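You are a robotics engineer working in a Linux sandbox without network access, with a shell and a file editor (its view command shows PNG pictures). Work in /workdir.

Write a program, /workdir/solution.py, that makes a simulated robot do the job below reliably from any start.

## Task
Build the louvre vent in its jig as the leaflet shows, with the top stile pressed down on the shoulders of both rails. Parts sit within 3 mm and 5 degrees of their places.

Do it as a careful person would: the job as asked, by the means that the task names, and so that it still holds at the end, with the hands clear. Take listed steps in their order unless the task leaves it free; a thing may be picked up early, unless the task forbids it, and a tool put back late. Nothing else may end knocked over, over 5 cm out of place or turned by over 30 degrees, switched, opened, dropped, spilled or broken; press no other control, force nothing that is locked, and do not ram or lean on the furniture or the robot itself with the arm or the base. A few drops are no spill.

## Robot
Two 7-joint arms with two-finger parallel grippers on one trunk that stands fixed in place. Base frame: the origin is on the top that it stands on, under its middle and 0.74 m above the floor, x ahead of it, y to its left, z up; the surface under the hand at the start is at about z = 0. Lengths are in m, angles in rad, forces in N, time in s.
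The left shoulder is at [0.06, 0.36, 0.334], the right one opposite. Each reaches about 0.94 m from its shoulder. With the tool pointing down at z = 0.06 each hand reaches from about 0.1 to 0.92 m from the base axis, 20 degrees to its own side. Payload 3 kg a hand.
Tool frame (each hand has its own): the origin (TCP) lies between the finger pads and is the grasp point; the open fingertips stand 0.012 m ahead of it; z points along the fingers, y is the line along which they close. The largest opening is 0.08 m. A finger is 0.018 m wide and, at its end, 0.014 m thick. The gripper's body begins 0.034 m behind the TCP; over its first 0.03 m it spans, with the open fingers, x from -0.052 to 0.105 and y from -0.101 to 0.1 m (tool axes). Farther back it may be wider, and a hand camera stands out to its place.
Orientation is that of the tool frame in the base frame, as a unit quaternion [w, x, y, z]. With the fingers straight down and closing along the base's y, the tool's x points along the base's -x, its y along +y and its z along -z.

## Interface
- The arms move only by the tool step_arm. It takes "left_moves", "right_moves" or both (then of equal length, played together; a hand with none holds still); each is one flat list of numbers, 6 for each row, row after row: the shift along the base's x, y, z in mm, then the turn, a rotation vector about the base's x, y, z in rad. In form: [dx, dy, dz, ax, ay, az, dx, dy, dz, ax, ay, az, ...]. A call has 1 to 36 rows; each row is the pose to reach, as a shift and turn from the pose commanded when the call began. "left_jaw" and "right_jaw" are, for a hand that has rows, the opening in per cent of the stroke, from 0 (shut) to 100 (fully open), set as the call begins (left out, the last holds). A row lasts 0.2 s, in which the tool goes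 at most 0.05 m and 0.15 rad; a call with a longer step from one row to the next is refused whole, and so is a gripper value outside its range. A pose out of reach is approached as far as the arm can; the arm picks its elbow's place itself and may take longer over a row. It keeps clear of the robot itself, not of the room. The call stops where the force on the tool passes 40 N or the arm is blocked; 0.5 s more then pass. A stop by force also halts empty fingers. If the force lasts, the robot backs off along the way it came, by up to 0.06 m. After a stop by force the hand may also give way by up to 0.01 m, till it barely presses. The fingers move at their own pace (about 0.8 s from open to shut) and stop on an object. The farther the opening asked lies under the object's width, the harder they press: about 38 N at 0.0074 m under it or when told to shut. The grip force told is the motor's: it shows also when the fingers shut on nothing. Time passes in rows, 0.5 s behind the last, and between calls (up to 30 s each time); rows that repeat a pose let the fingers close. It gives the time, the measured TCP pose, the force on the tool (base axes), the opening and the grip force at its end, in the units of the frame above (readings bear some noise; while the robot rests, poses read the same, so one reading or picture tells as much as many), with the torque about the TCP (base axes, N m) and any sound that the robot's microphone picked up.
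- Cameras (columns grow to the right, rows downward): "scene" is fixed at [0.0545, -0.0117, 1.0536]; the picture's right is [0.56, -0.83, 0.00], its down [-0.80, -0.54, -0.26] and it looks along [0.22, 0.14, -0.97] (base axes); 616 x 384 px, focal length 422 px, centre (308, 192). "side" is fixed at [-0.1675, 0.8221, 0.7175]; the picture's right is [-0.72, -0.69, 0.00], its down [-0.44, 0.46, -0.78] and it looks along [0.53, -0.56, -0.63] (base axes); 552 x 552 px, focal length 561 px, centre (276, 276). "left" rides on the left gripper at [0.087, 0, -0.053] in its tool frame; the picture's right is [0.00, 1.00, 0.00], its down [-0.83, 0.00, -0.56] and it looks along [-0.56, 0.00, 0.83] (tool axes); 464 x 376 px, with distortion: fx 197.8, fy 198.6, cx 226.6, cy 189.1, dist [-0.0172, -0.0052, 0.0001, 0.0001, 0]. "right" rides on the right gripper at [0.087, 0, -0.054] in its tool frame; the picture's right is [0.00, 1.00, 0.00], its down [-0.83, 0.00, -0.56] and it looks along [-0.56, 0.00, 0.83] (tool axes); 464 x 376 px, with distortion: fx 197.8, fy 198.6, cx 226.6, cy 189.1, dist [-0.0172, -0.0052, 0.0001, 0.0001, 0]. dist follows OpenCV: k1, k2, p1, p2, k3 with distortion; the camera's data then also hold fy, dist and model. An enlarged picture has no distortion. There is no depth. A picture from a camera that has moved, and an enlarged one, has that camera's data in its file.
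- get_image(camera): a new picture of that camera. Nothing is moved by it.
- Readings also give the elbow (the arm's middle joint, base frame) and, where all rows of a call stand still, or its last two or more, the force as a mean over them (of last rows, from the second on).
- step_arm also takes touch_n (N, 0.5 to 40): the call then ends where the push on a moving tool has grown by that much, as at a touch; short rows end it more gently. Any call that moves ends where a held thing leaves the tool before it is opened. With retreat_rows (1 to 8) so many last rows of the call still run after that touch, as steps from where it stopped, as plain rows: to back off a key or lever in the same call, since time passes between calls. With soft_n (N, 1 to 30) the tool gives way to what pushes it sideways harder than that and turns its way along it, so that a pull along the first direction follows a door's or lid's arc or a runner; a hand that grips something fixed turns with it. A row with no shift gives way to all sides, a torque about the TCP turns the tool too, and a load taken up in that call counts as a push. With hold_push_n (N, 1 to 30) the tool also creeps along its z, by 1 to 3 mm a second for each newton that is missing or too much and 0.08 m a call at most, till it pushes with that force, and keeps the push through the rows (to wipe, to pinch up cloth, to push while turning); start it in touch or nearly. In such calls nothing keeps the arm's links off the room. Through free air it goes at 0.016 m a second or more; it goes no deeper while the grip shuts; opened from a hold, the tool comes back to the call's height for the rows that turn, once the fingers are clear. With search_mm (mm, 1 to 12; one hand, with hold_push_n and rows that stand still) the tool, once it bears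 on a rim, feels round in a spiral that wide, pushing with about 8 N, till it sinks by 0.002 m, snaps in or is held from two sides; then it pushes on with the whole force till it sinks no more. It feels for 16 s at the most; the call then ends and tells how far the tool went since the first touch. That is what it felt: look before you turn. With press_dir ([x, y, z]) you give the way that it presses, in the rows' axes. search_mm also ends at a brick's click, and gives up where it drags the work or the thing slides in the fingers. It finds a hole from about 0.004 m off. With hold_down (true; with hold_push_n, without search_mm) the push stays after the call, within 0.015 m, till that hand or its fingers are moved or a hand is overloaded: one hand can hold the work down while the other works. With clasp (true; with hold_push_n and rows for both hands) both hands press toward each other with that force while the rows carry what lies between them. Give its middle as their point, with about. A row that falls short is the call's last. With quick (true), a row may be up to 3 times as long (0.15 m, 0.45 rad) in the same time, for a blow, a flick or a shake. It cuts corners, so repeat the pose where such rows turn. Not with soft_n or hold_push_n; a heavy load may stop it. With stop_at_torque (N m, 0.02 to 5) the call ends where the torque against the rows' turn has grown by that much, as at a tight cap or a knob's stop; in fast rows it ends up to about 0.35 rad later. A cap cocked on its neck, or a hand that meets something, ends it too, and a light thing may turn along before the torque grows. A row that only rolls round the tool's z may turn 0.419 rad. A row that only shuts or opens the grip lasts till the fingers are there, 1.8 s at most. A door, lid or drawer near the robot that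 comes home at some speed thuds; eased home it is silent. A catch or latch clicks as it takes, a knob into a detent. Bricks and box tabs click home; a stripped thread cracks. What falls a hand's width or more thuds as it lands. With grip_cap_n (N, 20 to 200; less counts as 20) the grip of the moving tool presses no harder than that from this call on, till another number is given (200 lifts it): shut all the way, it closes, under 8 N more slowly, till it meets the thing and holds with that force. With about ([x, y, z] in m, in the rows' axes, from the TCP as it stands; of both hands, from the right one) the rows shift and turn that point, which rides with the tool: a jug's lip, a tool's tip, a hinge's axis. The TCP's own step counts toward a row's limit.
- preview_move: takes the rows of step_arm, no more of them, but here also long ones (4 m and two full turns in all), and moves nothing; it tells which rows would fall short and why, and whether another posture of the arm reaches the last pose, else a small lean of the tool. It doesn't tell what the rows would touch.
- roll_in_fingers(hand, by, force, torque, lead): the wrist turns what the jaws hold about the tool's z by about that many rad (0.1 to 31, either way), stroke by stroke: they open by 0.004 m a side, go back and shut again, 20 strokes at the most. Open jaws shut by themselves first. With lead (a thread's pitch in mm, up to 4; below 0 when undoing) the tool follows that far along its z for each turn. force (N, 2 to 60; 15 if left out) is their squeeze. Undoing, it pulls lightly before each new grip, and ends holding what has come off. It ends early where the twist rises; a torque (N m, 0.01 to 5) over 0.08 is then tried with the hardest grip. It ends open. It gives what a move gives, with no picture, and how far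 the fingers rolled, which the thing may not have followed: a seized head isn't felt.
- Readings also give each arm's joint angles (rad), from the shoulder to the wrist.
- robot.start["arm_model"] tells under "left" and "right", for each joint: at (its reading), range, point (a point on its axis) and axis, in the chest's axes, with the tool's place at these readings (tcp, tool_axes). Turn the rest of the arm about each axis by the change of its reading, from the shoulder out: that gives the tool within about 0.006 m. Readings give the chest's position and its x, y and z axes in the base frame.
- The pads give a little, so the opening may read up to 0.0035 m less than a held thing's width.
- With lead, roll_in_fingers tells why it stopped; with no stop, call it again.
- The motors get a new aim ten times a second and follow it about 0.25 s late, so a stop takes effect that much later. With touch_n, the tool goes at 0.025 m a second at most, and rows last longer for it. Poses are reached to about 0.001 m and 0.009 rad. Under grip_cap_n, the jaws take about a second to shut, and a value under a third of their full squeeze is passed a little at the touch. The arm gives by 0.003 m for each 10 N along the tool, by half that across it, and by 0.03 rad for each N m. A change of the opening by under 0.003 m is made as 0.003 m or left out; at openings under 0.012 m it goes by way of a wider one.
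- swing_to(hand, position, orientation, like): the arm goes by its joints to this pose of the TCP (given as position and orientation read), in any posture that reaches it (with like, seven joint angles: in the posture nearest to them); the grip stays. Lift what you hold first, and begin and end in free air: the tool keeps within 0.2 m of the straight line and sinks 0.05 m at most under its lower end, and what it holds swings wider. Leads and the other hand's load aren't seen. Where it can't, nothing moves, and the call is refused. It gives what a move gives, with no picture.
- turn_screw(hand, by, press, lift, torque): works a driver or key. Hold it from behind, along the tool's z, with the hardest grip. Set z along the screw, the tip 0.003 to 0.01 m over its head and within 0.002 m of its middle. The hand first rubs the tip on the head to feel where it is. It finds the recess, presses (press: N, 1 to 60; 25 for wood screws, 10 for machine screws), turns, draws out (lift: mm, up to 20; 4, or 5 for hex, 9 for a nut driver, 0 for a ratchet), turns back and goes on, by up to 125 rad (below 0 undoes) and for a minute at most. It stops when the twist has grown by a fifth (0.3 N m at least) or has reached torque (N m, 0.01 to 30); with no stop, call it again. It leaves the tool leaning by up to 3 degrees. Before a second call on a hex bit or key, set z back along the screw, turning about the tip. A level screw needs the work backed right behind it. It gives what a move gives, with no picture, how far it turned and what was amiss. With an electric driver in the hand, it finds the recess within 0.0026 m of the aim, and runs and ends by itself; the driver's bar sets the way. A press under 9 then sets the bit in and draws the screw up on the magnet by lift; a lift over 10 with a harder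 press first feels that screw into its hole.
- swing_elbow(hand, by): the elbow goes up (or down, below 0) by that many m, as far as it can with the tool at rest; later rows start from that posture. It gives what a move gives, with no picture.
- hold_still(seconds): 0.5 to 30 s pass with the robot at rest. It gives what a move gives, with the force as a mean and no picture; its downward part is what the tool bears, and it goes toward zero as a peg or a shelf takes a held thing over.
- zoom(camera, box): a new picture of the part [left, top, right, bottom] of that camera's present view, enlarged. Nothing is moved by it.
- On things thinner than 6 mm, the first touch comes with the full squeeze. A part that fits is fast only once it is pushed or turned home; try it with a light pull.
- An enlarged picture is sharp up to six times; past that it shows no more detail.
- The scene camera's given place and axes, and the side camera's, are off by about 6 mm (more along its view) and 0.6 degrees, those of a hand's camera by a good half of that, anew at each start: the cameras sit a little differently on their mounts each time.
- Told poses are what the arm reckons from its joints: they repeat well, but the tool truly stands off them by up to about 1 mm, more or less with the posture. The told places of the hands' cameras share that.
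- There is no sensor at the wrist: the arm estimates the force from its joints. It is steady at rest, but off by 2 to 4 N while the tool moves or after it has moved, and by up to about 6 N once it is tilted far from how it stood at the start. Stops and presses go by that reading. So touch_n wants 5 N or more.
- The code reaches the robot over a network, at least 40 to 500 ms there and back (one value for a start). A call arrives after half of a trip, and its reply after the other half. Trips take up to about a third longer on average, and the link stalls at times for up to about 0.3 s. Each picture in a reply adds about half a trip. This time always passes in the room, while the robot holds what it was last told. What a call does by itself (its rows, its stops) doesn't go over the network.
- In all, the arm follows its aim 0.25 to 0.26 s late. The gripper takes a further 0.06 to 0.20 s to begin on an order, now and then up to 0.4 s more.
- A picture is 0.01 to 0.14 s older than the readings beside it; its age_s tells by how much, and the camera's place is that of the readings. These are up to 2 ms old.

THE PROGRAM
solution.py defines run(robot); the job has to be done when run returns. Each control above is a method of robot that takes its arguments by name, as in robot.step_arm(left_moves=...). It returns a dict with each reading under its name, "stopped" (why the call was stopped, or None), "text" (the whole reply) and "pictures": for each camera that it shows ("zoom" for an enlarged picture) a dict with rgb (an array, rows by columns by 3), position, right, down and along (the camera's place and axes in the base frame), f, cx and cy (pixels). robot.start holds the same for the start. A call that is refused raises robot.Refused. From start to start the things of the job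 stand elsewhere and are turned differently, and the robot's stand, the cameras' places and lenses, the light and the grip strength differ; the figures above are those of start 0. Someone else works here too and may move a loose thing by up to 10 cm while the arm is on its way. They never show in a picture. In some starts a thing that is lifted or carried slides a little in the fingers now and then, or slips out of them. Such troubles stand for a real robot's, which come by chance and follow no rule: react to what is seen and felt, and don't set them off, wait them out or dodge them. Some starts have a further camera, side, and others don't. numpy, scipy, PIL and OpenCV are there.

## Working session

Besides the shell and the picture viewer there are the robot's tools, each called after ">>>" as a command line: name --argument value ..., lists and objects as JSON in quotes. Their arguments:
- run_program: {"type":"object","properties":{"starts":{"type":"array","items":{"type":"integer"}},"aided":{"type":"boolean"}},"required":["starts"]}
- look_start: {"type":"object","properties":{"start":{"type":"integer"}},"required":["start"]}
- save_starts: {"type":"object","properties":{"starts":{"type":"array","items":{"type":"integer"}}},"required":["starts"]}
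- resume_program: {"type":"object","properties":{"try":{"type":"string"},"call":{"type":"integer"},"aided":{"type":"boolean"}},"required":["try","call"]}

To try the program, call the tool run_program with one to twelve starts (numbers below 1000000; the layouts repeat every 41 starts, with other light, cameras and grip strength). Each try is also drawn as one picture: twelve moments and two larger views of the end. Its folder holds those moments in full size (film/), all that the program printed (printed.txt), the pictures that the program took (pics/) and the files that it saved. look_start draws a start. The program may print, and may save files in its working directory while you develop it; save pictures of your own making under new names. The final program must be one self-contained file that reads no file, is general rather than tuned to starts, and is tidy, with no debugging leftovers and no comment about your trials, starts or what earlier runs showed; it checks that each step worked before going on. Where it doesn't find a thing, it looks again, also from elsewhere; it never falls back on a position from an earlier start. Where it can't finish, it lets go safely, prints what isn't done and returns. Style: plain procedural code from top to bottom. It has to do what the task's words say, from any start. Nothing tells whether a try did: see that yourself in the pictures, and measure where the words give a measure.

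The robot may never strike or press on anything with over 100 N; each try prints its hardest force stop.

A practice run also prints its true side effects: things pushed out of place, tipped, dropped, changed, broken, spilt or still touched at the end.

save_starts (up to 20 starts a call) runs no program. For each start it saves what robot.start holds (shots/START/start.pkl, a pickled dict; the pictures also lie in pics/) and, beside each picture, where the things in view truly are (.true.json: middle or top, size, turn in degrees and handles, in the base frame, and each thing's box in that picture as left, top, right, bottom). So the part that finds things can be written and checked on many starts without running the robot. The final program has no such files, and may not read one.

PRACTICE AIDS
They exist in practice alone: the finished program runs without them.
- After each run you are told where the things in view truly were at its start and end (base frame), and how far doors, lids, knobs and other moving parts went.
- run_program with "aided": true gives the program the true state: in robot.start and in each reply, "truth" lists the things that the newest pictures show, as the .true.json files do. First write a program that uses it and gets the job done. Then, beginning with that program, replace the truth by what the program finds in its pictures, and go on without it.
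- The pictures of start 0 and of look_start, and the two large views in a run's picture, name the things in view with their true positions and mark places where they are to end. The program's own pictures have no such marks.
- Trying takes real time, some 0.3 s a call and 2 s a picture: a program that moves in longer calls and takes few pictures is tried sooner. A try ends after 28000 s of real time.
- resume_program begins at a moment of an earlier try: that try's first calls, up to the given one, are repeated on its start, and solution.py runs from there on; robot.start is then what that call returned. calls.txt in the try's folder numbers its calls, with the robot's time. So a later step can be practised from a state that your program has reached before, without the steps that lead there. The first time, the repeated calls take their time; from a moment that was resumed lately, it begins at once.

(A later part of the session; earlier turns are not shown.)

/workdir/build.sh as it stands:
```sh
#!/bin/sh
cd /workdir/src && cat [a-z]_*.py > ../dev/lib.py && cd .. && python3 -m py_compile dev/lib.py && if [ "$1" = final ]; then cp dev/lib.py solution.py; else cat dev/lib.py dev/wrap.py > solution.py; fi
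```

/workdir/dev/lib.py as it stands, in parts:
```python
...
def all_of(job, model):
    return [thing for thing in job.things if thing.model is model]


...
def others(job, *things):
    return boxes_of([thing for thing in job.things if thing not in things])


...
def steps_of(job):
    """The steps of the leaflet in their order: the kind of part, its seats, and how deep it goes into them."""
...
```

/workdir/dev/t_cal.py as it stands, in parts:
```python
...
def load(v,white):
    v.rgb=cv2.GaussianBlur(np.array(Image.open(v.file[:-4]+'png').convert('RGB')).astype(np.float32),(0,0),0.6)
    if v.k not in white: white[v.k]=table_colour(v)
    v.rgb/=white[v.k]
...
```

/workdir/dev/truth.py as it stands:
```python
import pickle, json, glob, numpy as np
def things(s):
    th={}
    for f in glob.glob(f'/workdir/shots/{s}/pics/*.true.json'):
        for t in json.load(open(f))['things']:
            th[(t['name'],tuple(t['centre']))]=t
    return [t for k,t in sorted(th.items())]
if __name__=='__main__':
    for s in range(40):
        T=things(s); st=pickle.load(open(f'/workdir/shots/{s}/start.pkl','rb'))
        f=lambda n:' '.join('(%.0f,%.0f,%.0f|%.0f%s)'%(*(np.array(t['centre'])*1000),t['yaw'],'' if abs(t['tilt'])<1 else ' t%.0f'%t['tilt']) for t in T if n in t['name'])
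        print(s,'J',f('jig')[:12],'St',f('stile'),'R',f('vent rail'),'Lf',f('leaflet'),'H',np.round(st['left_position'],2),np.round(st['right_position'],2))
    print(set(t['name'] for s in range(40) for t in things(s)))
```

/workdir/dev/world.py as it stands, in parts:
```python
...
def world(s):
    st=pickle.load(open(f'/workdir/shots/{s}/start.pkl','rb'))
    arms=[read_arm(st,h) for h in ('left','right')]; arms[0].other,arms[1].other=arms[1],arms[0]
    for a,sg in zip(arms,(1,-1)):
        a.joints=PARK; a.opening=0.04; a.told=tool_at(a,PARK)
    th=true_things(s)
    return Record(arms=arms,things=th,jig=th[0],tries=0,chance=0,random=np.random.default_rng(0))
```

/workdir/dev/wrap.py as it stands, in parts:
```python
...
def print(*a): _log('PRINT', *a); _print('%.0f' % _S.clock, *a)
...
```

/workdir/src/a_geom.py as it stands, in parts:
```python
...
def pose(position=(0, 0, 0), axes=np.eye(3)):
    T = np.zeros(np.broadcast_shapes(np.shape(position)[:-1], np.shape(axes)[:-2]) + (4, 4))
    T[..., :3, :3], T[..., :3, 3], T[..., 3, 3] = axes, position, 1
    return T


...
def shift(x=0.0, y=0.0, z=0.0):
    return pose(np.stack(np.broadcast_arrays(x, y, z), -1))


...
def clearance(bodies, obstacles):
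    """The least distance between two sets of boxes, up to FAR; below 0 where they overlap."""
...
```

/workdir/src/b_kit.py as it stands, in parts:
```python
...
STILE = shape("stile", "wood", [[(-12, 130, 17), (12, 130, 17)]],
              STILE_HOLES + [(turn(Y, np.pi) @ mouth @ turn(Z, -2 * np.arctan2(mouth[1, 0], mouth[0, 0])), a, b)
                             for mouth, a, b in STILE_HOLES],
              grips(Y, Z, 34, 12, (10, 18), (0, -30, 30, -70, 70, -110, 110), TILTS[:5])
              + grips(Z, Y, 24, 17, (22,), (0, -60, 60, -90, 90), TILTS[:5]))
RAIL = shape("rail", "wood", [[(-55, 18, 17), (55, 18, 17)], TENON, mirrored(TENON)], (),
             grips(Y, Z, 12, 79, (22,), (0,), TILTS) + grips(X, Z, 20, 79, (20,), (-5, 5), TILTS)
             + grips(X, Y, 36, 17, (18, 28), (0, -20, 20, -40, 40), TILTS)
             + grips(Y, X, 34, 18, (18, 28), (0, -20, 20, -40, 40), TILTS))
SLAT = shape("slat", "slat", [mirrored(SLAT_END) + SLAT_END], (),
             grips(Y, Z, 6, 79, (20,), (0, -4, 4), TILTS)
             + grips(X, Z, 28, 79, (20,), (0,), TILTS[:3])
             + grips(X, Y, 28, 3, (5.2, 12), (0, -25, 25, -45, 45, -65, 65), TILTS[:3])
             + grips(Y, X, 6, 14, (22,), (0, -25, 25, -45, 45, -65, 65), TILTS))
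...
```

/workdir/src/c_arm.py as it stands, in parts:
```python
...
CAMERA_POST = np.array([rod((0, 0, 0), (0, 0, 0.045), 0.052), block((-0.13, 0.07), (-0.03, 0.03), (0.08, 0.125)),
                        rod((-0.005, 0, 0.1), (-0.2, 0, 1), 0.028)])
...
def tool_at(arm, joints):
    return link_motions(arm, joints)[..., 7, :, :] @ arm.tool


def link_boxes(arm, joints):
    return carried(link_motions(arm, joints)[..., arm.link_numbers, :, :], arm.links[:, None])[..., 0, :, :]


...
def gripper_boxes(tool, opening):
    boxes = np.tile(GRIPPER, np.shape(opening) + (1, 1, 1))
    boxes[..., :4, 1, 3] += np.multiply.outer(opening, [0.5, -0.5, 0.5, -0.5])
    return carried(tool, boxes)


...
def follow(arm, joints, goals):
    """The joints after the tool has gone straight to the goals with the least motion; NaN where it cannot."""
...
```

```bash
cd /workdir/dev; python3 - <<'EOF'
import pickle, numpy as np
from world import *
np.seterr(all='ignore')
np.set_printoptions(precision=3,suppress=True,linewidth=200)
sw=pickle.load(open('../runs/033_start109/swings.pkl','rb'))
job=world(27); arm=job.arms[1]
# built state
st=steps_of(job)
stiles=all_of(job,STILE); stiles[0].pose=st[0].seats[0]
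for p,s in zip(all_of(job,SLAT),steps_of(job)[1:7]): p.pose=s.seats[0]
rails=all_of(job,RAIL); rails[0].pose=steps_of(job)[7].seats[0]; print(rails[0].pose[:3,3], rails[1].pose[:3,3])
for s in sw:
    if 956<s['t1']<957.5 or 1021<s['t1']<1023 or 879<s['t1']<881:
        print(s['arm'],round(s['t1'],1),s['q1'],s['like'])
        T=tool_at(arm,s['q1']); print(T)
        q=s['q1']
        for d in (0.035,0.07): q=follow(arm,q,T@shift(z=d))
        T2=tool_at(arm,q)
        for dy in (0,0.5,1):
            g=shift(0.0077*dy,0.0185*dy)@T2; q2=follow(arm,q,g)
            L=link_boxes(arm,q2); H=gripper_boxes(g,0.0)
            out={}
            for n,ob in dict(post=CAMERA_POST,base=arm.other.base,olinks=link_boxes(arm.other,s['other']),things=others(job,rails[1]),own=arm.base).items():
                out[n]=(round(float(clearance(L[2:],ob))*1000),round(float(clearance(H,ob))*1000))
            print(dy,q2,out)
print(arm.range.T)
EOF
```

```text
[ 0.185 -0.112  0.091] [0.37  0.275 0.017]
right 879.1 [ 0.154  0.681  1.408  2.402 -0.953  0.873 -2.066] [ 0.155  0.692  1.408  2.398 -0.964  0.88  -2.055]
[[ 0.387  0.922  0.005  0.05 ]
 [ 0.922 -0.387  0.003  0.118]
 [ 0.005  0.003 -1.     0.154]
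 [ 0.     0.     0.     1.   ]]
0 [ 0.35   0.741  1.145  2.376 -1.112  0.76  -1.976] {'post': (18, 26), 'base': (30, 30), 'olinks': (30, 30), 'things': (30, 20), 'own': (30, 30)}
0.5 [ 0.364  0.755  1.135  2.347 -1.106  0.773 -1.991] {'post': (20, 30), 'base': (30, 30), 'olinks': (30, 30), 'things': (30, 20), 'own': (30, 30)}
1 [ 0.379  0.769  1.125  2.316 -1.101  0.785 -2.007] {'post': (23, 30), 'base': (30, 25), 'olinks': (30, 30), 'things': (30, 20), 'own': (30, 30)}
right 880.3 [ 0.237  0.698  1.279  2.424 -1.042  0.799 -2.014] [ 0.236  0.696  1.278  2.426 -1.035  0.794 -2.019]
[[ 0.382  0.924  0.005  0.049]
 [ 0.924 -0.382  0.001  0.108]
 [ 0.003  0.004 -1.     0.115]
 [ 0.     0.     0.     1.   ]]
0 [ 0.428  0.79   1.028  2.372 -1.221  0.709 -1.909] {'post': (16, 16), 'base': (30, 24), 'olinks': (30, 30), 'things': (29, 17), 'own': (30, 30)}
0.5 [ 0.437  0.804  1.023  2.343 -1.211  0.721 -1.928] {'post': (18, 25), 'base': (30, 16), 'olinks': (30, 30), 'things': (26, 17), 'own': (30, 30)}
1 [ 0.446  0.818  1.018  2.314 -1.202  0.732 -1.947] {'post': (20, 30), 'base': (30, 9), 'olinks': (30, 30), 'things': (25, 17), 'own': (30, 30)}
right 956.8 [ 0.279  0.696  1.241  2.374 -1.014  0.799 -1.655] [ 0.276  0.705  1.245  2.373 -1.017  0.807 -1.657]
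[[ 0.709  0.705  0.003  0.055]
 [ 0.705 -0.709  0.004  0.125]
 [ 0.005 -0.001 -1.     0.117]
 [ 0.     0.     0.     1.   ]]
0 [ 0.456  0.795  1.007  2.324 -1.186  0.711 -1.555] {'post': (19, 28), 'base': (30, 30), 'olinks': (30, 30), 'things': (30, 27), 'own': (30, 30)}
0.5 [ 0.466  0.809  1.002  2.294 -1.177  0.723 -1.574] {'post': (22, 30), 'base': (30, 25), 'olinks': (30, 30), 'things': (28, 21), 'own': (30, 30)}
1 [ 0.476  0.824  0.997  2.265 -1.168  0.736 -1.592] {'post': (25, 30), 'base': (30, 17), 'olinks': (30, 30), 'things': (26, 17), 'own': (30, 30)}
right 1022.6 [ 0.284  0.693  1.234  2.374 -1.004  0.798 -1.674] [ 0.274  0.707  1.244  2.374 -1.02   0.807 -1.657]
[[ 0.701  0.713  0.001  0.056]
 [ 0.713 -0.701 -0.003  0.124]
 [-0.001  0.003 -1.     0.115]
 [ 0.     0.     0.     1.   ]]
0 [ 0.461  0.793  1.     2.325 -1.176  0.709 -1.574] {'post': (18, 29), 'base': (30, 30), 'olinks': (30, 30), 'things': (29, 27), 'own': (30, 30)}
0.5 [ 0.47   0.807  0.996  2.295 -1.167  0.722 -1.592] {'post': (21, 30), 'base': (30, 26), 'olinks': (30, 30), 'things': (27, 20), 'own': (30, 30)}
1 [ 0.48   0.821  0.991  2.266 -1.158  0.734 -1.611] {'post': (25, 30), 'base': (30, 18), 'olinks': (30, 30), 'things': (25, 16), 'own': (30, 30)}
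[[-2.862 -1.728 -2.862  0.105 -2.862 -0.576 -3.648]
 [ 2.862  1.728  2.862  3.037  2.862  3.124  2.077]]
```

```bash
cd /workdir; cp solution.py dev/solution_dev33.py; cat > solution.py <<'EOF'
import numpy as np
def run(robot):
    def show(tag, r): print(tag, r['right_position'], r['right_force'], r['right_wrist_torque'], r['right_joint angles'], r.get('stopped'))
    show('start', robot.start)
    rows = [[7.7*k/4, 18.5*k/4, 0, 0, 0, 0] for k in range(1, 5)]
    r = robot.step_arm(right_moves=sum(rows[:1], []), hold_push_n=7, press_dir=[0, 0, -1]); show('one', r)
    for k in range(3):
        r = robot.step_arm(right_moves=sum(rows[:1], []), hold_push_n=7, press_dir=[0, 0, -1]); show('one', r)
        robot.get_image(camera='right'); robot.get_image(camera='left'); robot.get_image(camera='scene')
EOF
```

```text
(no output)
```

>>> resume_program --try "033_start109" --call 386

```text
start 109: the program ran to its end; ended at 972 s after 13 calls; force stops 0; side effects: vent rail1 is still touched; picture: runs/034_start109/film.png
truly, at the start (base frame, m): slotted stile middle [0.256, 0.057, 0.012], turned -93.0 degrees; slotted stile middle [0.34, 0.047, 0.012], turned -91.0 degrees; vent rail middle [0.37, 0.275, 0.017], turned 121.0 degrees; vent rail middle [0.029, 0.09, 0.017], turned -100.0 degrees; louvre slat middle [0.218, -0.246, 0.085], turned 0.0 degrees; louvre slat middle [0.218, -0.298, 0.085], turned 0.0 degrees; louvre slat middle [0.218, -0.354, 0.085], turned 0.0 degrees; louvre slat middle [0.302, -0.25, 0.085], turned 0.0 degrees; louvre slat middle [0.302, -0.298, 0.085], turned 0.0 degrees; louvre slat middle [0.302, -0.35, 0.085], turned 0.0 degrees; leaflet middle [0.513, -0.017, 0.133], turned -91.0 degrees
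truly, at the end (base frame, m): slotted stile middle [0.185, 0.001, 0.024], turned -90.0 degrees; slotted stile middle [0.34, 0.047, 0.012], turned -91.0 degrees; vent rail middle [0.184, -0.111, 0.091], turned 90.0 degrees; vent rail middle [0.06, 0.138, 0.017], turned -102.0 degrees; louvre slat middle [0.185, 0.075, 0.091], turned 135.0 degrees; louvre slat middle [0.185, 0.015, 0.091], turned -45.0 degrees; louvre slat middle [0.185, -0.045, 0.091], turned -45.0 degrees; louvre slat middle [0.185, 0.045, 0.091], turned 135.0 degrees; louvre slat middle [0.185, -0.015, 0.091], turned 135.0 degrees; louvre slat middle [0.185, -0.074, 0.091], turned 135.0 degrees
start [0.0555, 0.1245, 0.0465] [-1.4, -0.1, -1.3] [-0.02, -0.29, -0.01] [0.45, 0.803, 1.012, 2.323, -1.178, 0.719, -1.564] stopped in row 13 (right hand): the force on the tool changed by as much as was asked; the commanded pose now lies on the row's line, as far along as the tool got
one [0.0562, 0.1286, 0.0463] [-2.2, -5.2, 6.3] [0.15, -0.28, -0.04] [0.457, 0.808, 1.009, 2.309, -1.173, 0.724, -1.573] None
one [0.0582, 0.1335, 0.0461] [-2.4, -4.2, 7.6] [0.22, -0.21, 0.08] [0.461, 0.815, 1.007, 2.293, -1.171, 0.73, -1.581] None
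one [0.06, 0.1376, 0.0463] [-0.9, -5.7, 9.2] [0.25, -0.27, -0.05] [0.466, 0.822, 1.004, 2.279, -1.166, 0.737, -1.59] None
one [0.0627, 0.1428, 0.0464] [-0.3, -3.1, 5.5] [0.22, -0.09, 0.05] [0.471, 0.829, 1.0, 2.264, -1.161, 0.742, -1.6] None
```

```bash
cd /workdir; cat > solution.py <<'EOF'
import numpy as np
def run(robot):
    def show(tag, r): print(tag, r['clock'], r['right_position'], r['right_force'], r['right_wrist_torque'], r.get('stopped'))
    show('start', robot.start)
    for rep in range(4):
        s = 1 if rep % 2 == 0 else -1
        rows = [[s*7.7*k/4, s*18.5*k/4, 0, 0, 0, 0] for k in range(1, 5)]
        r = robot.step_arm(right_moves=sum(rows, []), hold_push_n=7, press_dir=[0, 0, -1]); show('all', r)
        r = robot.step_arm(right_moves=[0,0,10,0,0,0]); 
        r = robot.step_arm(right_moves=sum([[0,0,-3*k,0,0,0] for k in range(1,7)], []), touch_n=6); show('touch', r)
EOF
```

```text
(no output)
```

>>> resume_program --try "033_start109" --call 386

```text
start 109: the program ran to its end; ended at 982 s after 12 calls; force stops 1, the hardest at 40 N; side effects: vent rail1 is still touched; picture: runs/035_start109/film.png
truly, at the start (base frame, m): slotted stile middle [0.256, 0.057, 0.012], turned -93.0 degrees; slotted stile middle [0.34, 0.047, 0.012], turned -91.0 degrees; vent rail middle [0.37, 0.275, 0.017], turned 121.0 degrees; vent rail middle [0.029, 0.09, 0.017], turned -100.0 degrees; louvre slat middle [0.218, -0.246, 0.085], turned 0.0 degrees; louvre slat middle [0.218, -0.298, 0.085], turned 0.0 degrees; louvre slat middle [0.218, -0.354, 0.085], turned 0.0 degrees; louvre slat middle [0.302, -0.25, 0.085], turned 0.0 degrees; louvre slat middle [0.302, -0.298, 0.085], turned 0.0 degrees; louvre slat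 middle [0.302, -0.35, 0.085], turned 0.0 degrees; leaflet middle [0.513, -0.017, 0.133], turned -91.0 degrees
truly, at the end (base frame, m): slotted stile middle [0.185, 0.001, 0.024], turned -90.0 degrees; slotted stile middle [0.34, 0.047, 0.012], turned -91.0 degrees; vent rail middle [0.184, -0.111, 0.091], turned 90.0 degrees; vent rail middle [0.047, 0.105, 0.017], turned -102.0 degrees; louvre slat middle [0.185, 0.075, 0.091], turned 135.0 degrees; louvre slat middle [0.185, 0.015, 0.091], turned -45.0 degrees; louvre slat middle [0.185, -0.045, 0.091], turned -45.0 degrees; louvre slat middle [0.185, 0.045, 0.091], turned 135.0 degrees; louvre slat middle [0.185, -0.015, 0.091], turned 135.0 degrees; louvre slat middle [0.185, -0.074, 0.091], turned 135.0 degrees
start 963.7 [0.0555, 0.1245, 0.0465] [-1.4, -0.1, -1.3] [-0.02, -0.29, -0.01] stopped in row 13 (right hand): the force on the tool changed by as much as was asked; the commanded pose now lies on the row's line, as far along as the tool got
all 964.9 [0.0562, 0.1277, 0.0464] [-1.0, -0.9, -1.4] [0.19, -0.05, -0.07] stopped in row 3 (right hand): the force on the tool passed its limit at 40 N (the readings are from after the stop); the commanded pose is now the measured one
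touch 967.9 [0.0562, 0.1275, 0.0464] [-0.8, -0.5, 1.4] [0.11, 0.04, 0.2] stopped in row 5 (right hand): the force on the tool changed by as much as was asked; the commanded pose now lies on the row's line, as far along as the tool got
all 969.5 [0.0484, 0.1112, 0.0462] [-0.6, 3.7, 7.0] [0.13, 0.09, -0.07] None
touch 972.3 [0.0485, 0.1093, 0.0464] [0.0, 0.2, 1.8] [0.01, 0.09, 0.03] stopped in row 4 (right hand): the force on the tool changed by as much as was asked; the commanded pose now lies on the row's line, as far along as the tool got
all 973.9 [0.0554, 0.1278, 0.0462] [-2.0, -5.4, 4.4] [0.35, -0.06, 0.05] None
touch 976.9 [0.0566, 0.1281, 0.0461] [0.4, 0.8, 2.7] [0.0, 0.13, 0.09] stopped in row 5 (right hand): the force on the tool changed by as much as was asked; the commanded pose now lies on the row's line, as far along as the tool got
all 978.5 [0.0485, 0.1108, 0.0463] [1.4, 2.4, 5.7] [0.07, 0.27, 0.05] None
touch 981.3 [0.0483, 0.1099, 0.0463] [0.4, -0.3, 1.6] [0.03, 0.08, 0.02] stopped in row 4 (right hand): the force on the tool changed by as much as was asked; the commanded pose now lies on the row's line, as far along as the tool got
```

```bash
cd /workdir; cat > solution.py <<'EOF'
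import numpy as np
def run(robot):
    def show(tag, r): print(tag, r['clock'], r['right_position'], r['right_force'], r['right_wrist_torque'], r.get('stopped'))
    show('start', robot.start)
    for rep in range(8):
        s = 1 if rep % 2 == 0 else -1
        rows = [[0]*6]*3 + [[s*7.7*k/4, s*18.5*k/4, 0, 0, 0, 0] for k in range(1, 5)]
        r = robot.step_arm(right_moves=sum(rows, []), hold_push_n=7, press_dir=[0, 0, -1]); show('all', r)
        r = robot.step_arm(right_moves=[0,0,10,0,0,0]); 
        r = robot.step_arm(right_moves=sum([[0,0,-3*k,0,0,0] for k in range(1,7)], []), touch_n=6)
EOF
```

```text
(no output)
```

>>> resume_program --try "033_start109" --call 386

```text
start 109: the program ran to its end; ended at 1003 s after 24 calls; force stops 1, the hardest at 40 N; side effects: none; picture: runs/036_start109/film.png
truly, at the start (base frame, m): slotted stile middle [0.256, 0.057, 0.012], turned -93.0 degrees; slotted stile middle [0.34, 0.047, 0.012], turned -91.0 degrees; vent rail middle [0.37, 0.275, 0.017], turned 121.0 degrees; vent rail middle [0.029, 0.09, 0.017], turned -100.0 degrees; louvre slat middle [0.218, -0.246, 0.085], turned 0.0 degrees; louvre slat middle [0.218, -0.298, 0.085], turned 0.0 degrees; louvre slat middle [0.218, -0.354, 0.085], turned 0.0 degrees; louvre slat middle [0.302, -0.25, 0.085], turned 0.0 degrees; louvre slat middle [0.302, -0.298, 0.085], turned 0.0 degrees; louvre slat middle [0.302, -0.35, 0.085], turned 0.0 degrees; leaflet middle [0.513, -0.017, 0.133], turned -91.0 degrees
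truly, at the end (base frame, m): slotted stile middle [0.185, 0.001, 0.024], turned -90.0 degrees; slotted stile middle [0.34, 0.047, 0.012], turned -91.0 degrees; vent rail middle [0.184, -0.111, 0.091], turned 90.0 degrees; vent rail middle [0.045, 0.105, 0.017], turned -102.0 degrees; louvre slat middle [0.185, 0.075, 0.091], turned 135.0 degrees; louvre slat middle [0.185, 0.015, 0.091], turned -45.0 degrees; louvre slat middle [0.185, -0.045, 0.091], turned -45.0 degrees; louvre slat middle [0.185, 0.045, 0.091], turned 135.0 degrees; louvre slat middle [0.185, -0.015, 0.091], turned 135.0 degrees; louvre slat middle [0.185, -0.074, 0.091], turned 135.0 degrees
start 963.7 [0.0555, 0.1245, 0.0465] [-1.4, -0.1, -1.3] [-0.02, -0.29, -0.01] stopped in row 13 (right hand): the force on the tool changed by as much as was asked; the commanded pose now lies on the row's line, as far along as the tool got
all 965.9 [0.062, 0.1423, 0.0463] [-2.3, -5.0, 7.8] [0.38, -0.25, 0.01] None
all 970.8 [0.0557, 0.1252, 0.0462] [0.7, 3.5, 6.5] [0.06, 0.06, 0.03] None
all 975.8 [0.0621, 0.1422, 0.0462] [-1.3, -3.7, 8.8] [0.06, -0.13, 0.12] None
all 980.8 [0.056, 0.1256, 0.0463] [0.0, 4.8, 8.0] [-0.12, -0.18, -0.09] None
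all 985.4 [0.0552, 0.1266, 0.0463] [-0.7, 0.2, -0.2] [0.11, 0.06, 0.23] stopped in row 6 (right hand): the force on the tool passed its limit at 40 N (the readings are from after the stop); the commanded pose is now the measured one
all 990.5 [0.0489, 0.1094, 0.0461] [-0.5, 3.6, 3.5] [0.03, 0.11, 0.12] None
all 995.5 [0.0555, 0.1265, 0.0464] [-2.7, -3.1, 9.4] [0.08, -0.28, -0.05] None
all 1000.5 [0.0482, 0.1091, 0.0461] [0.2, 2.3, 7.0] [0.1, 0.06, -0.07] None
```

```bash
cd /workdir; cat > solution.py <<'EOF'
import numpy as np
def run(robot):
    def show(tag, r): print(tag, r['right_position'], r['right_force'], (r.get('stopped') or '')[:70])
    robot.step_arm(right_moves=[0,0,1.5,0,0,0]*2)
    stops = 0
    for rep in range(24):
        s = 1 if rep % 2 == 0 else -1
        rows = [[s*7.7*k/4, s*18.5*k/4, 0, 0, 0, 0] for k in range(1, 5)]
        r = robot.step_arm(right_moves=sum(rows, []))
        if r.get('stopped') or rep > 21: show('air %d' % rep, r)
    r = robot.step_arm(right_moves=sum([[0,0,-1*k,0,0,0] for k in range(1,9)], []), touch_n=6); show('touch', r)
    r = robot.step_arm(right_moves=[0]*6*4, hold_push_n=7, press_dir=[0, 0, -1]); show('push', r)
    for rep in range(16):
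        s = 1 if rep % 2 == 0 else -1
        rows = [[s*7.7*k/4, s*18.5*k/4, 0, 0, 0, 0] for k in range(1, 5)]
        r = robot.step_arm(right_moves=sum(rows, [])); show('plain', r)
EOF
```

```text
(no output)
```

>>> resume_program --try "033_start109" --call 386

```text
start 109: the program ran to its end; ended at 1034 s after 43 calls; force stops 1, the hardest at 40 N; side effects: none; picture: runs/037_start109/film.png
truly, at the start (base frame, m): slotted stile middle [0.256, 0.057, 0.012], turned -93.0 degrees; slotted stile middle [0.34, 0.047, 0.012], turned -91.0 degrees; vent rail middle [0.37, 0.275, 0.017], turned 121.0 degrees; vent rail middle [0.029, 0.09, 0.017], turned -100.0 degrees; louvre slat middle [0.218, -0.246, 0.085], turned 0.0 degrees; louvre slat middle [0.218, -0.298, 0.085], turned 0.0 degrees; louvre slat middle [0.218, -0.354, 0.085], turned 0.0 degrees; louvre slat middle [0.302, -0.25, 0.085], turned 0.0 degrees; louvre slat middle [0.302, -0.298, 0.085], turned 0.0 degrees; louvre slat middle [0.302, -0.35, 0.085], turned 0.0 degrees; leaflet middle [0.513, -0.017, 0.133], turned -91.0 degrees
truly, at the end (base frame, m): slotted stile middle [0.185, 0.001, 0.024], turned -90.0 degrees; slotted stile middle [0.34, 0.047, 0.012], turned -91.0 degrees; vent rail middle [0.184, -0.111, 0.091], turned 90.0 degrees; vent rail middle [0.059, 0.13, 0.017], turned -101.0 degrees; louvre slat middle [0.185, 0.075, 0.091], turned 135.0 degrees; louvre slat middle [0.185, 0.015, 0.091], turned -45.0 degrees; louvre slat middle [0.185, -0.045, 0.091], turned -45.0 degrees; louvre slat middle [0.185, 0.045, 0.091], turned 135.0 degrees; louvre slat middle [0.185, -0.015, 0.091], turned 135.0 degrees; louvre slat middle [0.185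, -0.074, 0.091], turned 135.0 degrees
air 22 [0.0633, 0.1428, 0.0474] [-1.2, -0.9, -1.4] 
air 23 [0.0555, 0.124, 0.0482] [-0.6, 0.0, -1.6] 
touch [0.0556, 0.1242, 0.0464] [-1.4, -0.6, -0.7] stopped in row 4 (right hand): the force on the tool changed by as muc
push [0.0555, 0.1243, 0.0464] [-0.8, -2.7, 5.4] 
plain [0.0596, 0.1367, 0.0464] [-0.2, -1.1, -0.2] stopped in row 4 (right hand): the force on the tool passed its limit 
plain [0.0523, 0.1178, 0.0466] [0.5, -0.5, -0.3] 
plain [0.0593, 0.1365, 0.0464] [-1.6, -1.8, 0.8] 
plain [0.0518, 0.1183, 0.0465] [0.3, 1.9, -1.0] 
plain [0.0597, 0.1365, 0.0464] [-1.7, -0.9, 0.6] 
plain [0.0524, 0.118, 0.0467] [-0.3, 1.0, -0.3] 
plain [0.0603, 0.1366, 0.0465] [-1.2, -1.3, -0.4] 
plain [0.0519, 0.1181, 0.0465] [0.8, 1.2, -0.2] 
plain [0.0601, 0.1367, 0.0465] [-0.7, -1.3, -0.5] 
plain [0.0523, 0.118, 0.0462] [-0.7, -1.1, -0.7] 
plain [0.0594, 0.1367, 0.0465] [1.1, -1.6, 0.3] 
plain [0.0522, 0.1183, 0.0465] [1.2, 0.9, -0.3] 
plain [0.0596, 0.1367, 0.0465] [-1.4, -1.6, 0.7] 
plain [0.0518, 0.1182, 0.0464] [-0.2, 1.3, -0.1] 
plain [0.0593, 0.1369, 0.0465] [0.4, 0.3, -0.8] 
plain [0.0519, 0.1179, 0.0465] [0.4, 1.4, -0.7]
```

```bash
cd /workdir; ./build.sh; cmp solution.py dev/solution_dev33.py && echo same
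```

```text
same
```

>>> run_program --starts '[87,88,89,92,93,96,97,99,100,101,102,103]'

```text
start 87: the program ran to its end; ended at 1304 s after 711 calls; force stops 2, the hardest at 40 N; side effects: none; picture: runs/038_start87/film.png
truly, at the start (base frame, m): slotted stile middle [0.413, -0.023, 0.012], turned -87.0 degrees; slotted stile middle [0.511, -0.084, 0.012], turned -90.0 degrees; vent rail middle [0.234, 0.327, 0.017], turned 169.0 degrees; vent rail middle [0.363, 0.19, 0.019], turned -102.0 degrees; louvre slat middle [0.368, -0.246, 0.085], turned 0.0 degrees; louvre slat middle [0.368, -0.298, 0.085], turned 0.0 degrees; louvre slat middle [0.368, -0.354, 0.085], turned 0.0 degrees; louvre slat middle [0.452, -0.25, 0.085], turned 0.0 degrees; louvre slat middle [0.452, -0.298, 0.085], turned 0.0 degrees; louvre slat middle [0.452, -0.35, 0.085], turned 0.0 degrees; leaflet middle [0.652, 0.002, 0.133], turned -91.0 degrees
truly, at the end (base frame, m): slotted stile middle [0.335, -0.037, 0.031], turned -90.0 degrees; slotted stile middle [0.454, 0.004, 0.012], turned -96.0 degrees; vent rail middle [0.234, 0.327, 0.017], turned 169.0 degrees; vent rail middle [0.363, 0.19, 0.019], turned -102.0 degrees; louvre slat middle [0.368, -0.246, 0.085], turned 0.0 degrees; louvre slat middle [0.368, -0.298, 0.085], turned 0.0 degrees; louvre slat middle [0.368, -0.354, 0.085], turned 0.0 degrees; louvre slat middle [0.452, -0.25, 0.085], turned 0.0 degrees; louvre slat middle [0.452, -0.298, 0.085], turned 0.0 degrees; louvre slat middle [0.452, -0.35, 0.085], turned 0.0 degrees
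216 the bottom stile did not go in
264 the bottom stile did not go in
404 the bottom stile did not go in
452 the bottom stile did not go in
577 the bottom stile did not go in
687 the bottom stile did not go in
741 the bottom stile did not go in
795 the bottom stile did not go in
911 the bottom stile did not go in
959 the bottom stile did not go in
1136 the stile has slid in the left hand
1151 the stile has slid in the left hand
1176 the bottom stile did not go in
1183 the left arm was stopped on its way: stopped (left hand): the force on the tool passed its limit at 40 N (the readings are from after the stop); the commanded pose is now the measured one
1289 the bottom stile did not go in
1304 Not done: the bottom stile, slat 1, slat 2, slat 3, slat 4, slat 5, slat 6, the rails, the top stile
1304 cpu 297 s real 2934 s calls 711

start 88: the program ran to its end; ended at 842 s after 418 calls; force stops 0; side effects: none; picture: runs/038_start88/film.png
truly, at the start (base frame, m): slotted stile middle [0.422, 0.153, 0.012], turned -95.0 degrees; slotted stile middle [0.502, 0.122, 0.012], turned -94.0 degrees; vent rail middle [0.284, 0.374, 0.017], turned -101.0 degrees; vent rail middle [0.438, 0.595, 0.017], turned -87.0 degrees; louvre slat middle [0.368, -0.096, 0.085], turned 0.0 degrees; louvre slat middle [0.368, -0.148, 0.085], turned 0.0 degrees; louvre slat middle [0.368, -0.204, 0.085], turned 0.0 degrees; louvre slat middle [0.452, -0.1, 0.085], turned 0.0 degrees; louvre slat middle [0.452, -0.148, 0.085], turned 0.0 degrees; louvre slat middle [0.452, -0.2, 0.085], turned 0.0 degrees; leaflet middle [0.655, 0.108, 0.133], turned -94.0 degrees
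truly, at the end (base frame, m): slotted stile middle [0.335, 0.15, 0.024], turned -90.0 degrees; slotted stile middle [0.335, 0.15, 0.158], turned -90.0 degrees; vent rail middle [0.335, 0.038, 0.091], turned -90.0 degrees; vent rail middle [0.335, 0.262, 0.091], turned -90.0 degrees; louvre slat middle [0.335, 0.225, 0.091], turned -45.0 degrees; louvre slat middle [0.335, 0.165, 0.091], turned -45.0 degrees; louvre slat middle [0.335, 0.105, 0.091], turned -45.0 degrees; louvre slat middle [0.335, 0.195, 0.091], turned -45.0 degrees; louvre slat middle [0.335, 0.135, 0.091], turned 135.0 degrees; louvre slat middle [0.335, 0.075, 0.091], turned -45.0 degrees
247 the slat slipped out of the right hand
842 The vent is built.
842 cpu 186 s real 1495 s calls 418

start 89: the program ran to its end; ended at 687 s after 363 calls; force stops 0; side effects: none; picture: runs/038_start89/film.png
truly, at the start (base frame, m): slotted stile middle [0.398, 0.053, 0.012], turned -95.0 degrees; slotted stile middle [0.492, 0.075, 0.012], turned -79.0 degrees; vent rail middle [0.416, 0.287, 0.02], turned -108.0 degrees; vent rail middle [0.583, 0.421, 0.017], turned -158.0 degrees; louvre slat middle [0.368, -0.146, 0.085], turned 0.0 degrees; louvre slat middle [0.368, -0.198, 0.085], turned 0.0 degrees; louvre slat middle [0.368, -0.254, 0.085], turned 0.0 degrees; louvre slat middle [0.452, -0.15, 0.085], turned 0.0 degrees; louvre slat middle [0.452, -0.198, 0.085], turned 0.0 degrees; louvre slat middle [0.452, -0.25, 0.085], turned 0.0 degrees; leaflet middle [0.673, 0.087, 0.133], turned -89.0 degrees
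truly, at the end (base frame, m): slotted stile middle [0.335, 0.1, 0.024], turned -90.0 degrees; slotted stile middle [0.335, 0.1, 0.158], turned -90.0 degrees; vent rail middle [0.336, 0.212, 0.091], turned 90.0 degrees; vent rail middle [0.335, -0.012, 0.091], turned -90.0 degrees; louvre slat middle [0.335, 0.175, 0.091], turned -45.0 degrees; louvre slat middle [0.335, 0.115, 0.091], turned -45.0 degrees; louvre slat middle [0.335, 0.054, 0.091], turned -45.0 degrees; louvre slat middle [0.335, 0.145, 0.091], turned 135.0 degrees; louvre slat middle [0.335, 0.085, 0.091], turned -45.0 degrees; louvre slat middle [0.335, 0.025, 0.091], turned -45.0 degrees
687 The vent is built.
687 cpu 148 s real 1337 s calls 363

start 92: the program ran to its end; ended at 832 s after 364 calls; force stops 0; side effects: none; picture: runs/038_start92/film.png
truly, at the start (base frame, m): slotted stile middle [0.403, 0.026, 0.012], turned -88.0 degrees; slotted stile middle [0.491, 0.095, 0.012], turned -96.0 degrees; vent rail middle [0.355, 0.373, 0.021], turned -81.0 degrees; vent rail middle [0.276, 0.266, 0.017], turned 127.0 degrees; louvre slat middle [0.368, -0.246, 0.085], turned 0.0 degrees; louvre slat middle [0.368, -0.298, 0.085], turned 0.0 degrees; louvre slat middle [0.368, -0.354, 0.085], turned 0.0 degrees; louvre slat middle [0.452, -0.25, 0.085], turned 0.0 degrees; louvre slat middle [0.452, -0.298, 0.085], turned 0.0 degrees; louvre slat middle [0.452, -0.35, 0.085], turned 0.0 degrees; leaflet middle [0.643, 0.009, 0.133], turned -91.0 degrees
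truly, at the end (base frame, m): slotted stile middle [0.335, 0.0, 0.024], turned -90.0 degrees; slotted stile middle [0.335, 0.0, 0.158], turned -90.0 degrees; vent rail middle [0.335, 0.113, 0.091], turned -90.0 degrees; vent rail middle [0.335, -0.112, 0.091], turned 90.0 degrees; louvre slat middle [0.335, 0.075, 0.091], turned -45.0 degrees; louvre slat middle [0.335, 0.015, 0.091], turned -45.0 degrees; louvre slat middle [0.335, -0.045, 0.091], turned -45.0 degrees; louvre slat middle [0.335, 0.045, 0.091], turned -45.0 degrees; louvre slat middle [0.335, -0.015, 0.091], turned -45.0 degrees; louvre slat middle [0.335, -0.075, 0.091], turned -45.0 degrees
832 The vent is built.
832 cpu 173 s real 1427 s calls 364

start 93: the program ran to its end; ended at 736 s after 379 calls; force stops 0; side effects: none; picture: runs/038_start93/film.png
truly, at the start (base frame, m): slotted stile middle [0.341, 0.024, 0.012], turned -95.0 degrees; slotted stile middle [0.405, -0.005, 0.012], turned -89.0 degrees; vent rail middle [0.427, 0.347, 0.017], turned 32.0 degrees; vent rail middle [0.349, 0.179, 0.018], turned 66.0 degrees; louvre slat middle [0.268, -0.246, 0.085], turned 0.0 degrees; louvre slat middle [0.268, -0.298, 0.085], turned 0.0 degrees; louvre slat middle [0.268, -0.354, 0.085], turned 0.0 degrees; louvre slat middle [0.352, -0.25, 0.085], turned 0.0 degrees; louvre slat middle [0.352, -0.298, 0.085], turned 0.0 degrees; louvre slat middle [0.352, -0.35, 0.085], turned 0.0 degrees; leaflet middle [0.547, -0.012, 0.133], turned -87.0 degrees
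truly, at the end (base frame, m): slotted stile middle [0.235, 0.0, 0.024], turned -90.0 degrees; slotted stile middle [0.235, 0.0, 0.158], turned -90.0 degrees; vent rail middle [0.235, 0.112, 0.091], turned 90.0 degrees; vent rail middle [0.235, -0.112, 0.091], turned 90.0 degrees; louvre slat middle [0.235, 0.075, 0.091], turned 135.0 degrees; louvre slat middle [0.235, 0.015, 0.091], turned -45.0 degrees; louvre slat middle [0.235, -0.045, 0.091], turned -45.0 degrees; louvre slat middle [0.235, 0.045, 0.091], turned -45.0 degrees; louvre slat middle [0.235, -0.015, 0.091], turned -45.0 degrees; louvre slat middle [0.235, -0.075, 0.091], turned -45.0 degrees
736 The vent is built.
736 cpu 181 s real 1321 s calls 379

start 96: the program ran to its end; ended at 721 s after 347 calls; force stops 0; side effects: none; picture: runs/038_start96/film.png
truly, at the start (base frame, m): slotted stile middle [0.356, 0.081, 0.012], turned -82.0 degrees; slotted stile middle [0.457, 0.108, 0.012], turned 103.0 degrees; vent rail middle [0.438, 0.325, 0.017], turned -169.0 degrees; vent rail middle [0.393, 0.497, 0.017], turned -84.0 degrees; louvre slat middle [0.318, -0.196, 0.085], turned 0.0 degrees; louvre slat middle [0.318, -0.248, 0.085], turned 0.0 degrees; louvre slat middle [0.318, -0.304, 0.085], turned 0.0 degrees; louvre slat middle [0.402, -0.2, 0.085], turned 0.0 degrees; louvre slat middle [0.402, -0.248, 0.085], turned 0.0 degrees; louvre slat middle [0.402, -0.3, 0.085], turned 0.0 degrees; leaflet middle [0.634, 0.05, 0.133], turned -90.0 degrees
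truly, at the end (base frame, m): slotted stile middle [0.285, 0.05, 0.024], turned -90.0 degrees; slotted stile middle [0.285, 0.05, 0.158], turned 90.0 degrees; vent rail middle [0.285, 0.162, 0.091], turned 90.0 degrees; vent rail middle [0.285, -0.062, 0.091], turned 90.0 degrees; louvre slat middle [0.285, 0.125, 0.091], turned 135.0 degrees; louvre slat middle [0.285, 0.065, 0.091], turned -45.0 degrees; louvre slat middle [0.285, 0.005, 0.091], turned -45.0 degrees; louvre slat middle [0.285, 0.095, 0.091], turned -45.0 degrees; louvre slat middle [0.285, 0.035, 0.091], turned -45.0 degrees; louvre slat middle [0.285, -0.025, 0.091], turned -45.0 degrees
720 The vent is built.
720 cpu 151 s real 1352 s calls 347

start 97: the program ran to its end; ended at 896 s after 401 calls; force stops 0; side effects: none; picture: runs/038_start97/film.png
truly, at the start (base frame, m): slotted stile middle [0.272, -0.001, 0.012], turned -95.0 degrees; slotted stile middle [0.364, 0.064, 0.012], turned -88.0 degrees; vent rail middle [0.189, 0.256, 0.017], turned 61.0 degrees; vent rail middle [0.351, 0.493, 0.018], turned 78.0 degrees; louvre slat middle [0.218, -0.196, 0.085], turned 0.0 degrees; louvre slat middle [0.218, -0.248, 0.085], turned 0.0 degrees; louvre slat middle [0.218, -0.304, 0.085], turned 0.0 degrees; louvre slat middle [0.302, -0.2, 0.085], turned 0.0 degrees; louvre slat middle [0.302, -0.248, 0.085], turned 0.0 degrees; louvre slat middle [0.302, -0.3, 0.085], turned 0.0 degrees; leaflet middle [0.506, 0.119, 0.133], turned -93.0 degrees
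truly, at the end (base frame, m): slotted stile middle [0.185, 0.05, 0.024], turned -90.0 degrees; slotted stile middle [0.185, 0.05, 0.158], turned -90.0 degrees; vent rail middle [0.185, -0.062, 0.091], turned -90.0 degrees; vent rail middle [0.185, 0.162, 0.091], turned -90.0 degrees; louvre slat middle [0.185, 0.125, 0.091], turned -45.0 degrees; louvre slat middle [0.185, 0.065, 0.091], turned 135.0 degrees; louvre slat middle [0.185, 0.005, 0.091], turned -45.0 degrees; louvre slat middle [0.185, 0.095, 0.091], turned -45.0 degrees; louvre slat middle [0.185, 0.035, 0.091], turned -45.0 degrees; louvre slat middle [0.185, -0.025, 0.091], turned 135.0 degrees
667 it found no way there; nothing moved
896 The vent is built.
896 cpu 203 s real 1577 s calls 401

start 99: the program ran to its end; ended at 752 s after 345 calls; force stops 0; side effects: none; picture: runs/038_start99/film.png
truly, at the start (base frame, m): slotted stile middle [0.407, 0.201, 0.012], turned -83.0 degrees; slotted stile middle [0.506, 0.212, 0.012], turned -83.0 degrees; vent rail middle [0.28, 0.558, 0.018], turned 85.0 degrees; vent rail middle [0.169, 0.078, 0.017], turned 142.0 degrees; louvre slat middle [0.368, -0.096, 0.085], turned 0.0 degrees; louvre slat middle [0.368, -0.148, 0.085], turned 0.0 degrees; louvre slat middle [0.368, -0.204, 0.085], turned 0.0 degrees; louvre slat middle [0.452, -0.1, 0.085], turned 0.0 degrees; louvre slat middle [0.452, -0.148, 0.085], turned 0.0 degrees; louvre slat middle [0.452, -0.2, 0.085], turned 0.0 degrees; leaflet middle [0.678, 0.139, 0.133], turned -91.0 degrees
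truly, at the end (base frame, m): slotted stile middle [0.335, 0.15, 0.024], turned -90.0 degrees; slotted stile middle [0.335, 0.15, 0.158], turned -90.0 degrees; vent rail middle [0.335, 0.262, 0.091], turned -90.0 degrees; vent rail middle [0.335, 0.038, 0.091], turned 90.0 degrees; louvre slat middle [0.335, 0.225, 0.091], turned -45.0 degrees; louvre slat middle [0.335, 0.165, 0.091], turned -45.0 degrees; louvre slat middle [0.335, 0.105, 0.091], turned -45.0 degrees; louvre slat middle [0.335, 0.195, 0.091], turned -45.0 degrees; louvre slat middle [0.335, 0.135, 0.091], turned 135.0 degrees; louvre slat middle [0.335, 0.075, 0.091], turned -45.0 degrees
752 The vent is built.
752 cpu 141 s real 1348 s calls 345

start 100: the program ran to its end; ended at 949 s after 419 calls; force stops 0; side effects: none; picture: runs/038_start100/film.png
truly, at the start (base frame, m): slotted stile middle [0.374, -0.036, 0.012], turned -98.0 degrees; slotted stile middle [0.495, -0.015, 0.012], turned -86.0 degrees; vent rail middle [0.489, 0.273, 0.017], turned -174.0 degrees; vent rail middle [0.208, 0.233, 0.017], turned 9.0 degrees; louvre slat middle [0.318, -0.246, 0.085], turned 0.0 degrees; louvre slat middle [0.318, -0.298, 0.085], turned 0.0 degrees; louvre slat middle [0.318, -0.354, 0.085], turned 0.0 degrees; louvre slat middle [0.402, -0.25, 0.085], turned 0.0 degrees; louvre slat middle [0.402, -0.298, 0.085], turned 0.0 degrees; louvre slat middle [0.402, -0.35, 0.085], turned 0.0 degrees; leaflet middle [0.634, 0.0, 0.133], turned -90.0 degrees
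truly, at the end (base frame, m): slotted stile middle [0.285, 0.0, 0.024], turned -90.0 degrees; slotted stile middle [0.285, 0.0, 0.158], turned -90.0 degrees; vent rail middle [0.285, 0.112, 0.091], turned -90.0 degrees; vent rail middle [0.285, -0.112, 0.091], turned -90.0 degrees; louvre slat middle [0.285, 0.075, 0.091], turned -45.0 degrees; louvre slat middle [0.285, 0.015, 0.091], turned -45.0 degrees; louvre slat middle [0.285, -0.045, 0.091], turned -45.0 degrees; louvre slat middle [0.285, 0.045, 0.091], turned -45.0 degrees; louvre slat middle [0.285, -0.015, 0.091], turned -45.0 degrees; louvre slat middle [0.285, -0.075, 0.091], turned -45.0 degrees
949 The vent is built.
949 cpu 201 s real 1663 s calls 419

start 101: the program ran to its end; ended at 748 s after 377 calls; force stops 0; side effects: none; picture: runs/038_start101/film.png
truly, at the start (base frame, m): slotted stile middle [0.368, 0.03, 0.012], turned -91.0 degrees; slotted stile middle [0.444, 0.048, 0.012], turned -88.0 degrees; vent rail middle [0.232, 0.257, 0.017], turned 168.0 degrees; vent rail middle [0.402, 0.259, 0.017], turned 139.0 degrees; louvre slat middle [0.318, -0.196, 0.085], turned 0.0 degrees; louvre slat middle [0.318, -0.248, 0.085], turned 0.0 degrees; louvre slat middle [0.318, -0.304, 0.085], turned 0.0 degrees; louvre slat middle [0.402, -0.2, 0.085], turned 0.0 degrees; louvre slat middle [0.402, -0.248, 0.085], turned 0.0 degrees; louvre slat middle [0.402, -0.3, 0.085], turned 0.0 degrees; leaflet middle [0.613, 0.061, 0.133], turned -92.0 degrees
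truly, at the end (base frame, m): slotted stile middle [0.285, 0.05, 0.024], turned -90.0 degrees; slotted stile middle [0.285, 0.05, 0.158], turned -90.0 degrees; vent rail middle [0.285, -0.062, 0.091], turned 90.0 degrees; vent rail middle [0.286, 0.162, 0.091], turned -90.0 degrees; louvre slat middle [0.285, 0.125, 0.091], turned 135.0 degrees; louvre slat middle [0.285, 0.065, 0.091], turned -45.0 degrees; louvre slat middle [0.285, 0.005, 0.091], turned -45.0 degrees; louvre slat middle [0.285, 0.095, 0.091], turned -45.0 degrees; louvre slat middle [0.285, 0.035, 0.091], turned -45.0 degrees; louvre slat middle [0.285, -0.025, 0.091], turned -45.0 degrees
748 The vent is built.
748 cpu 188 s real 1382 s calls 377

start 102: the program ran to its end; ended at 698 s after 347 calls; force stops 0; side effects: none; picture: runs/038_start102/film.png
truly, at the start (base frame, m): slotted stile middle [0.416, 0.021, 0.012], turned -77.0 degrees; slotted stile middle [0.525, 0.025, 0.012], turned 100.0 degrees; vent rail middle [0.282, 0.276, 0.017], turned 22.0 degrees; vent rail middle [0.452, 0.141, 0.017], turned 25.0 degrees; louvre slat middle [0.368, -0.246, 0.085], turned 0.0 degrees; louvre slat middle [0.368, -0.298, 0.085], turned 0.0 degrees; louvre slat middle [0.368, -0.354, 0.085], turned 0.0 degrees; louvre slat middle [0.452, -0.25, 0.085], turned 0.0 degrees; louvre slat middle [0.452, -0.298, 0.085], turned 0.0 degrees; louvre slat middle [0.452, -0.35, 0.085], turned 0.0 degrees; leaflet middle [0.684, 0.0, 0.133], turned -90.0 degrees
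truly, at the end (base frame, m): slotted stile middle [0.335, 0.0, 0.024], turned -90.0 degrees; slotted stile middle [0.335, 0.0, 0.158], turned 90.0 degrees; vent rail middle [0.335, -0.112, 0.091], turned 90.0 degrees; vent rail middle [0.335, 0.112, 0.091], turned -90.0 degrees; louvre slat middle [0.335, 0.075, 0.091], turned -45.0 degrees; louvre slat middle [0.335, 0.015, 0.091], turned -45.0 degrees; louvre slat middle [0.335, -0.045, 0.091], turned -45.0 degrees; louvre slat middle [0.335, 0.045, 0.091], turned -45.0 degrees; louvre slat middle [0.335, -0.015, 0.091], turned -45.0 degrees; louvre slat middle [0.335, -0.075, 0.091], turned -45.0 degrees
698 The vent is built.
698 cpu 153 s real 1346 s calls 347

start 103: the program ran to its end; ended at 1011 s after 443 calls; force stops 0; side effects: none; picture: runs/038_start103/film.png
truly, at the start (base frame, m): slotted stile middle [0.382, -0.003, 0.012], turned -83.0 degrees; slotted stile middle [0.477, -0.06, 0.012], turned 95.0 degrees; vent rail middle [0.476, 0.27, 0.017], turned -135.0 degrees; vent rail middle [0.202, 0.377, 0.017], turned 180.0 degrees; louvre slat middle [0.318, -0.196, 0.085], turned 0.0 degrees; louvre slat middle [0.318, -0.248, 0.085], turned 0.0 degrees; louvre slat middle [0.318, -0.304, 0.085], turned 0.0 degrees; louvre slat middle [0.402, -0.2, 0.085], turned 0.0 degrees; louvre slat middle [0.402, -0.248, 0.085], turned 0.0 degrees; louvre slat middle [0.402, -0.3, 0.085], turned 0.0 degrees; leaflet middle [0.634, 0.05, 0.133], turned -90.0 degrees
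truly, at the end (base frame, m): slotted stile middle [0.285, 0.051, 0.024], turned -90.0 degrees; slotted stile middle [0.285, 0.051, 0.158], turned 90.0 degrees; vent rail middle [0.285, 0.162, 0.091], turned -90.0 degrees; vent rail middle [0.285, -0.061, 0.091], turned 90.0 degrees; louvre slat middle [0.285, 0.125, 0.091], turned 135.0 degrees; louvre slat middle [0.285, 0.065, 0.091], turned -45.0 degrees; louvre slat middle [0.285, 0.005, 0.091], turned -45.0 degrees; louvre slat middle [0.285, 0.095, 0.091], turned -45.0 degrees; louvre slat middle [0.285, 0.035, 0.091], turned -45.0 degrees; louvre slat middle [0.285, -0.025, 0.091], turned -45.0 degrees
216 the slat slipped out of the left hand
731 the rail slipped out of the right hand
1011 The vent is built.
1011 cpu 208 s real 1585 s calls 443
```

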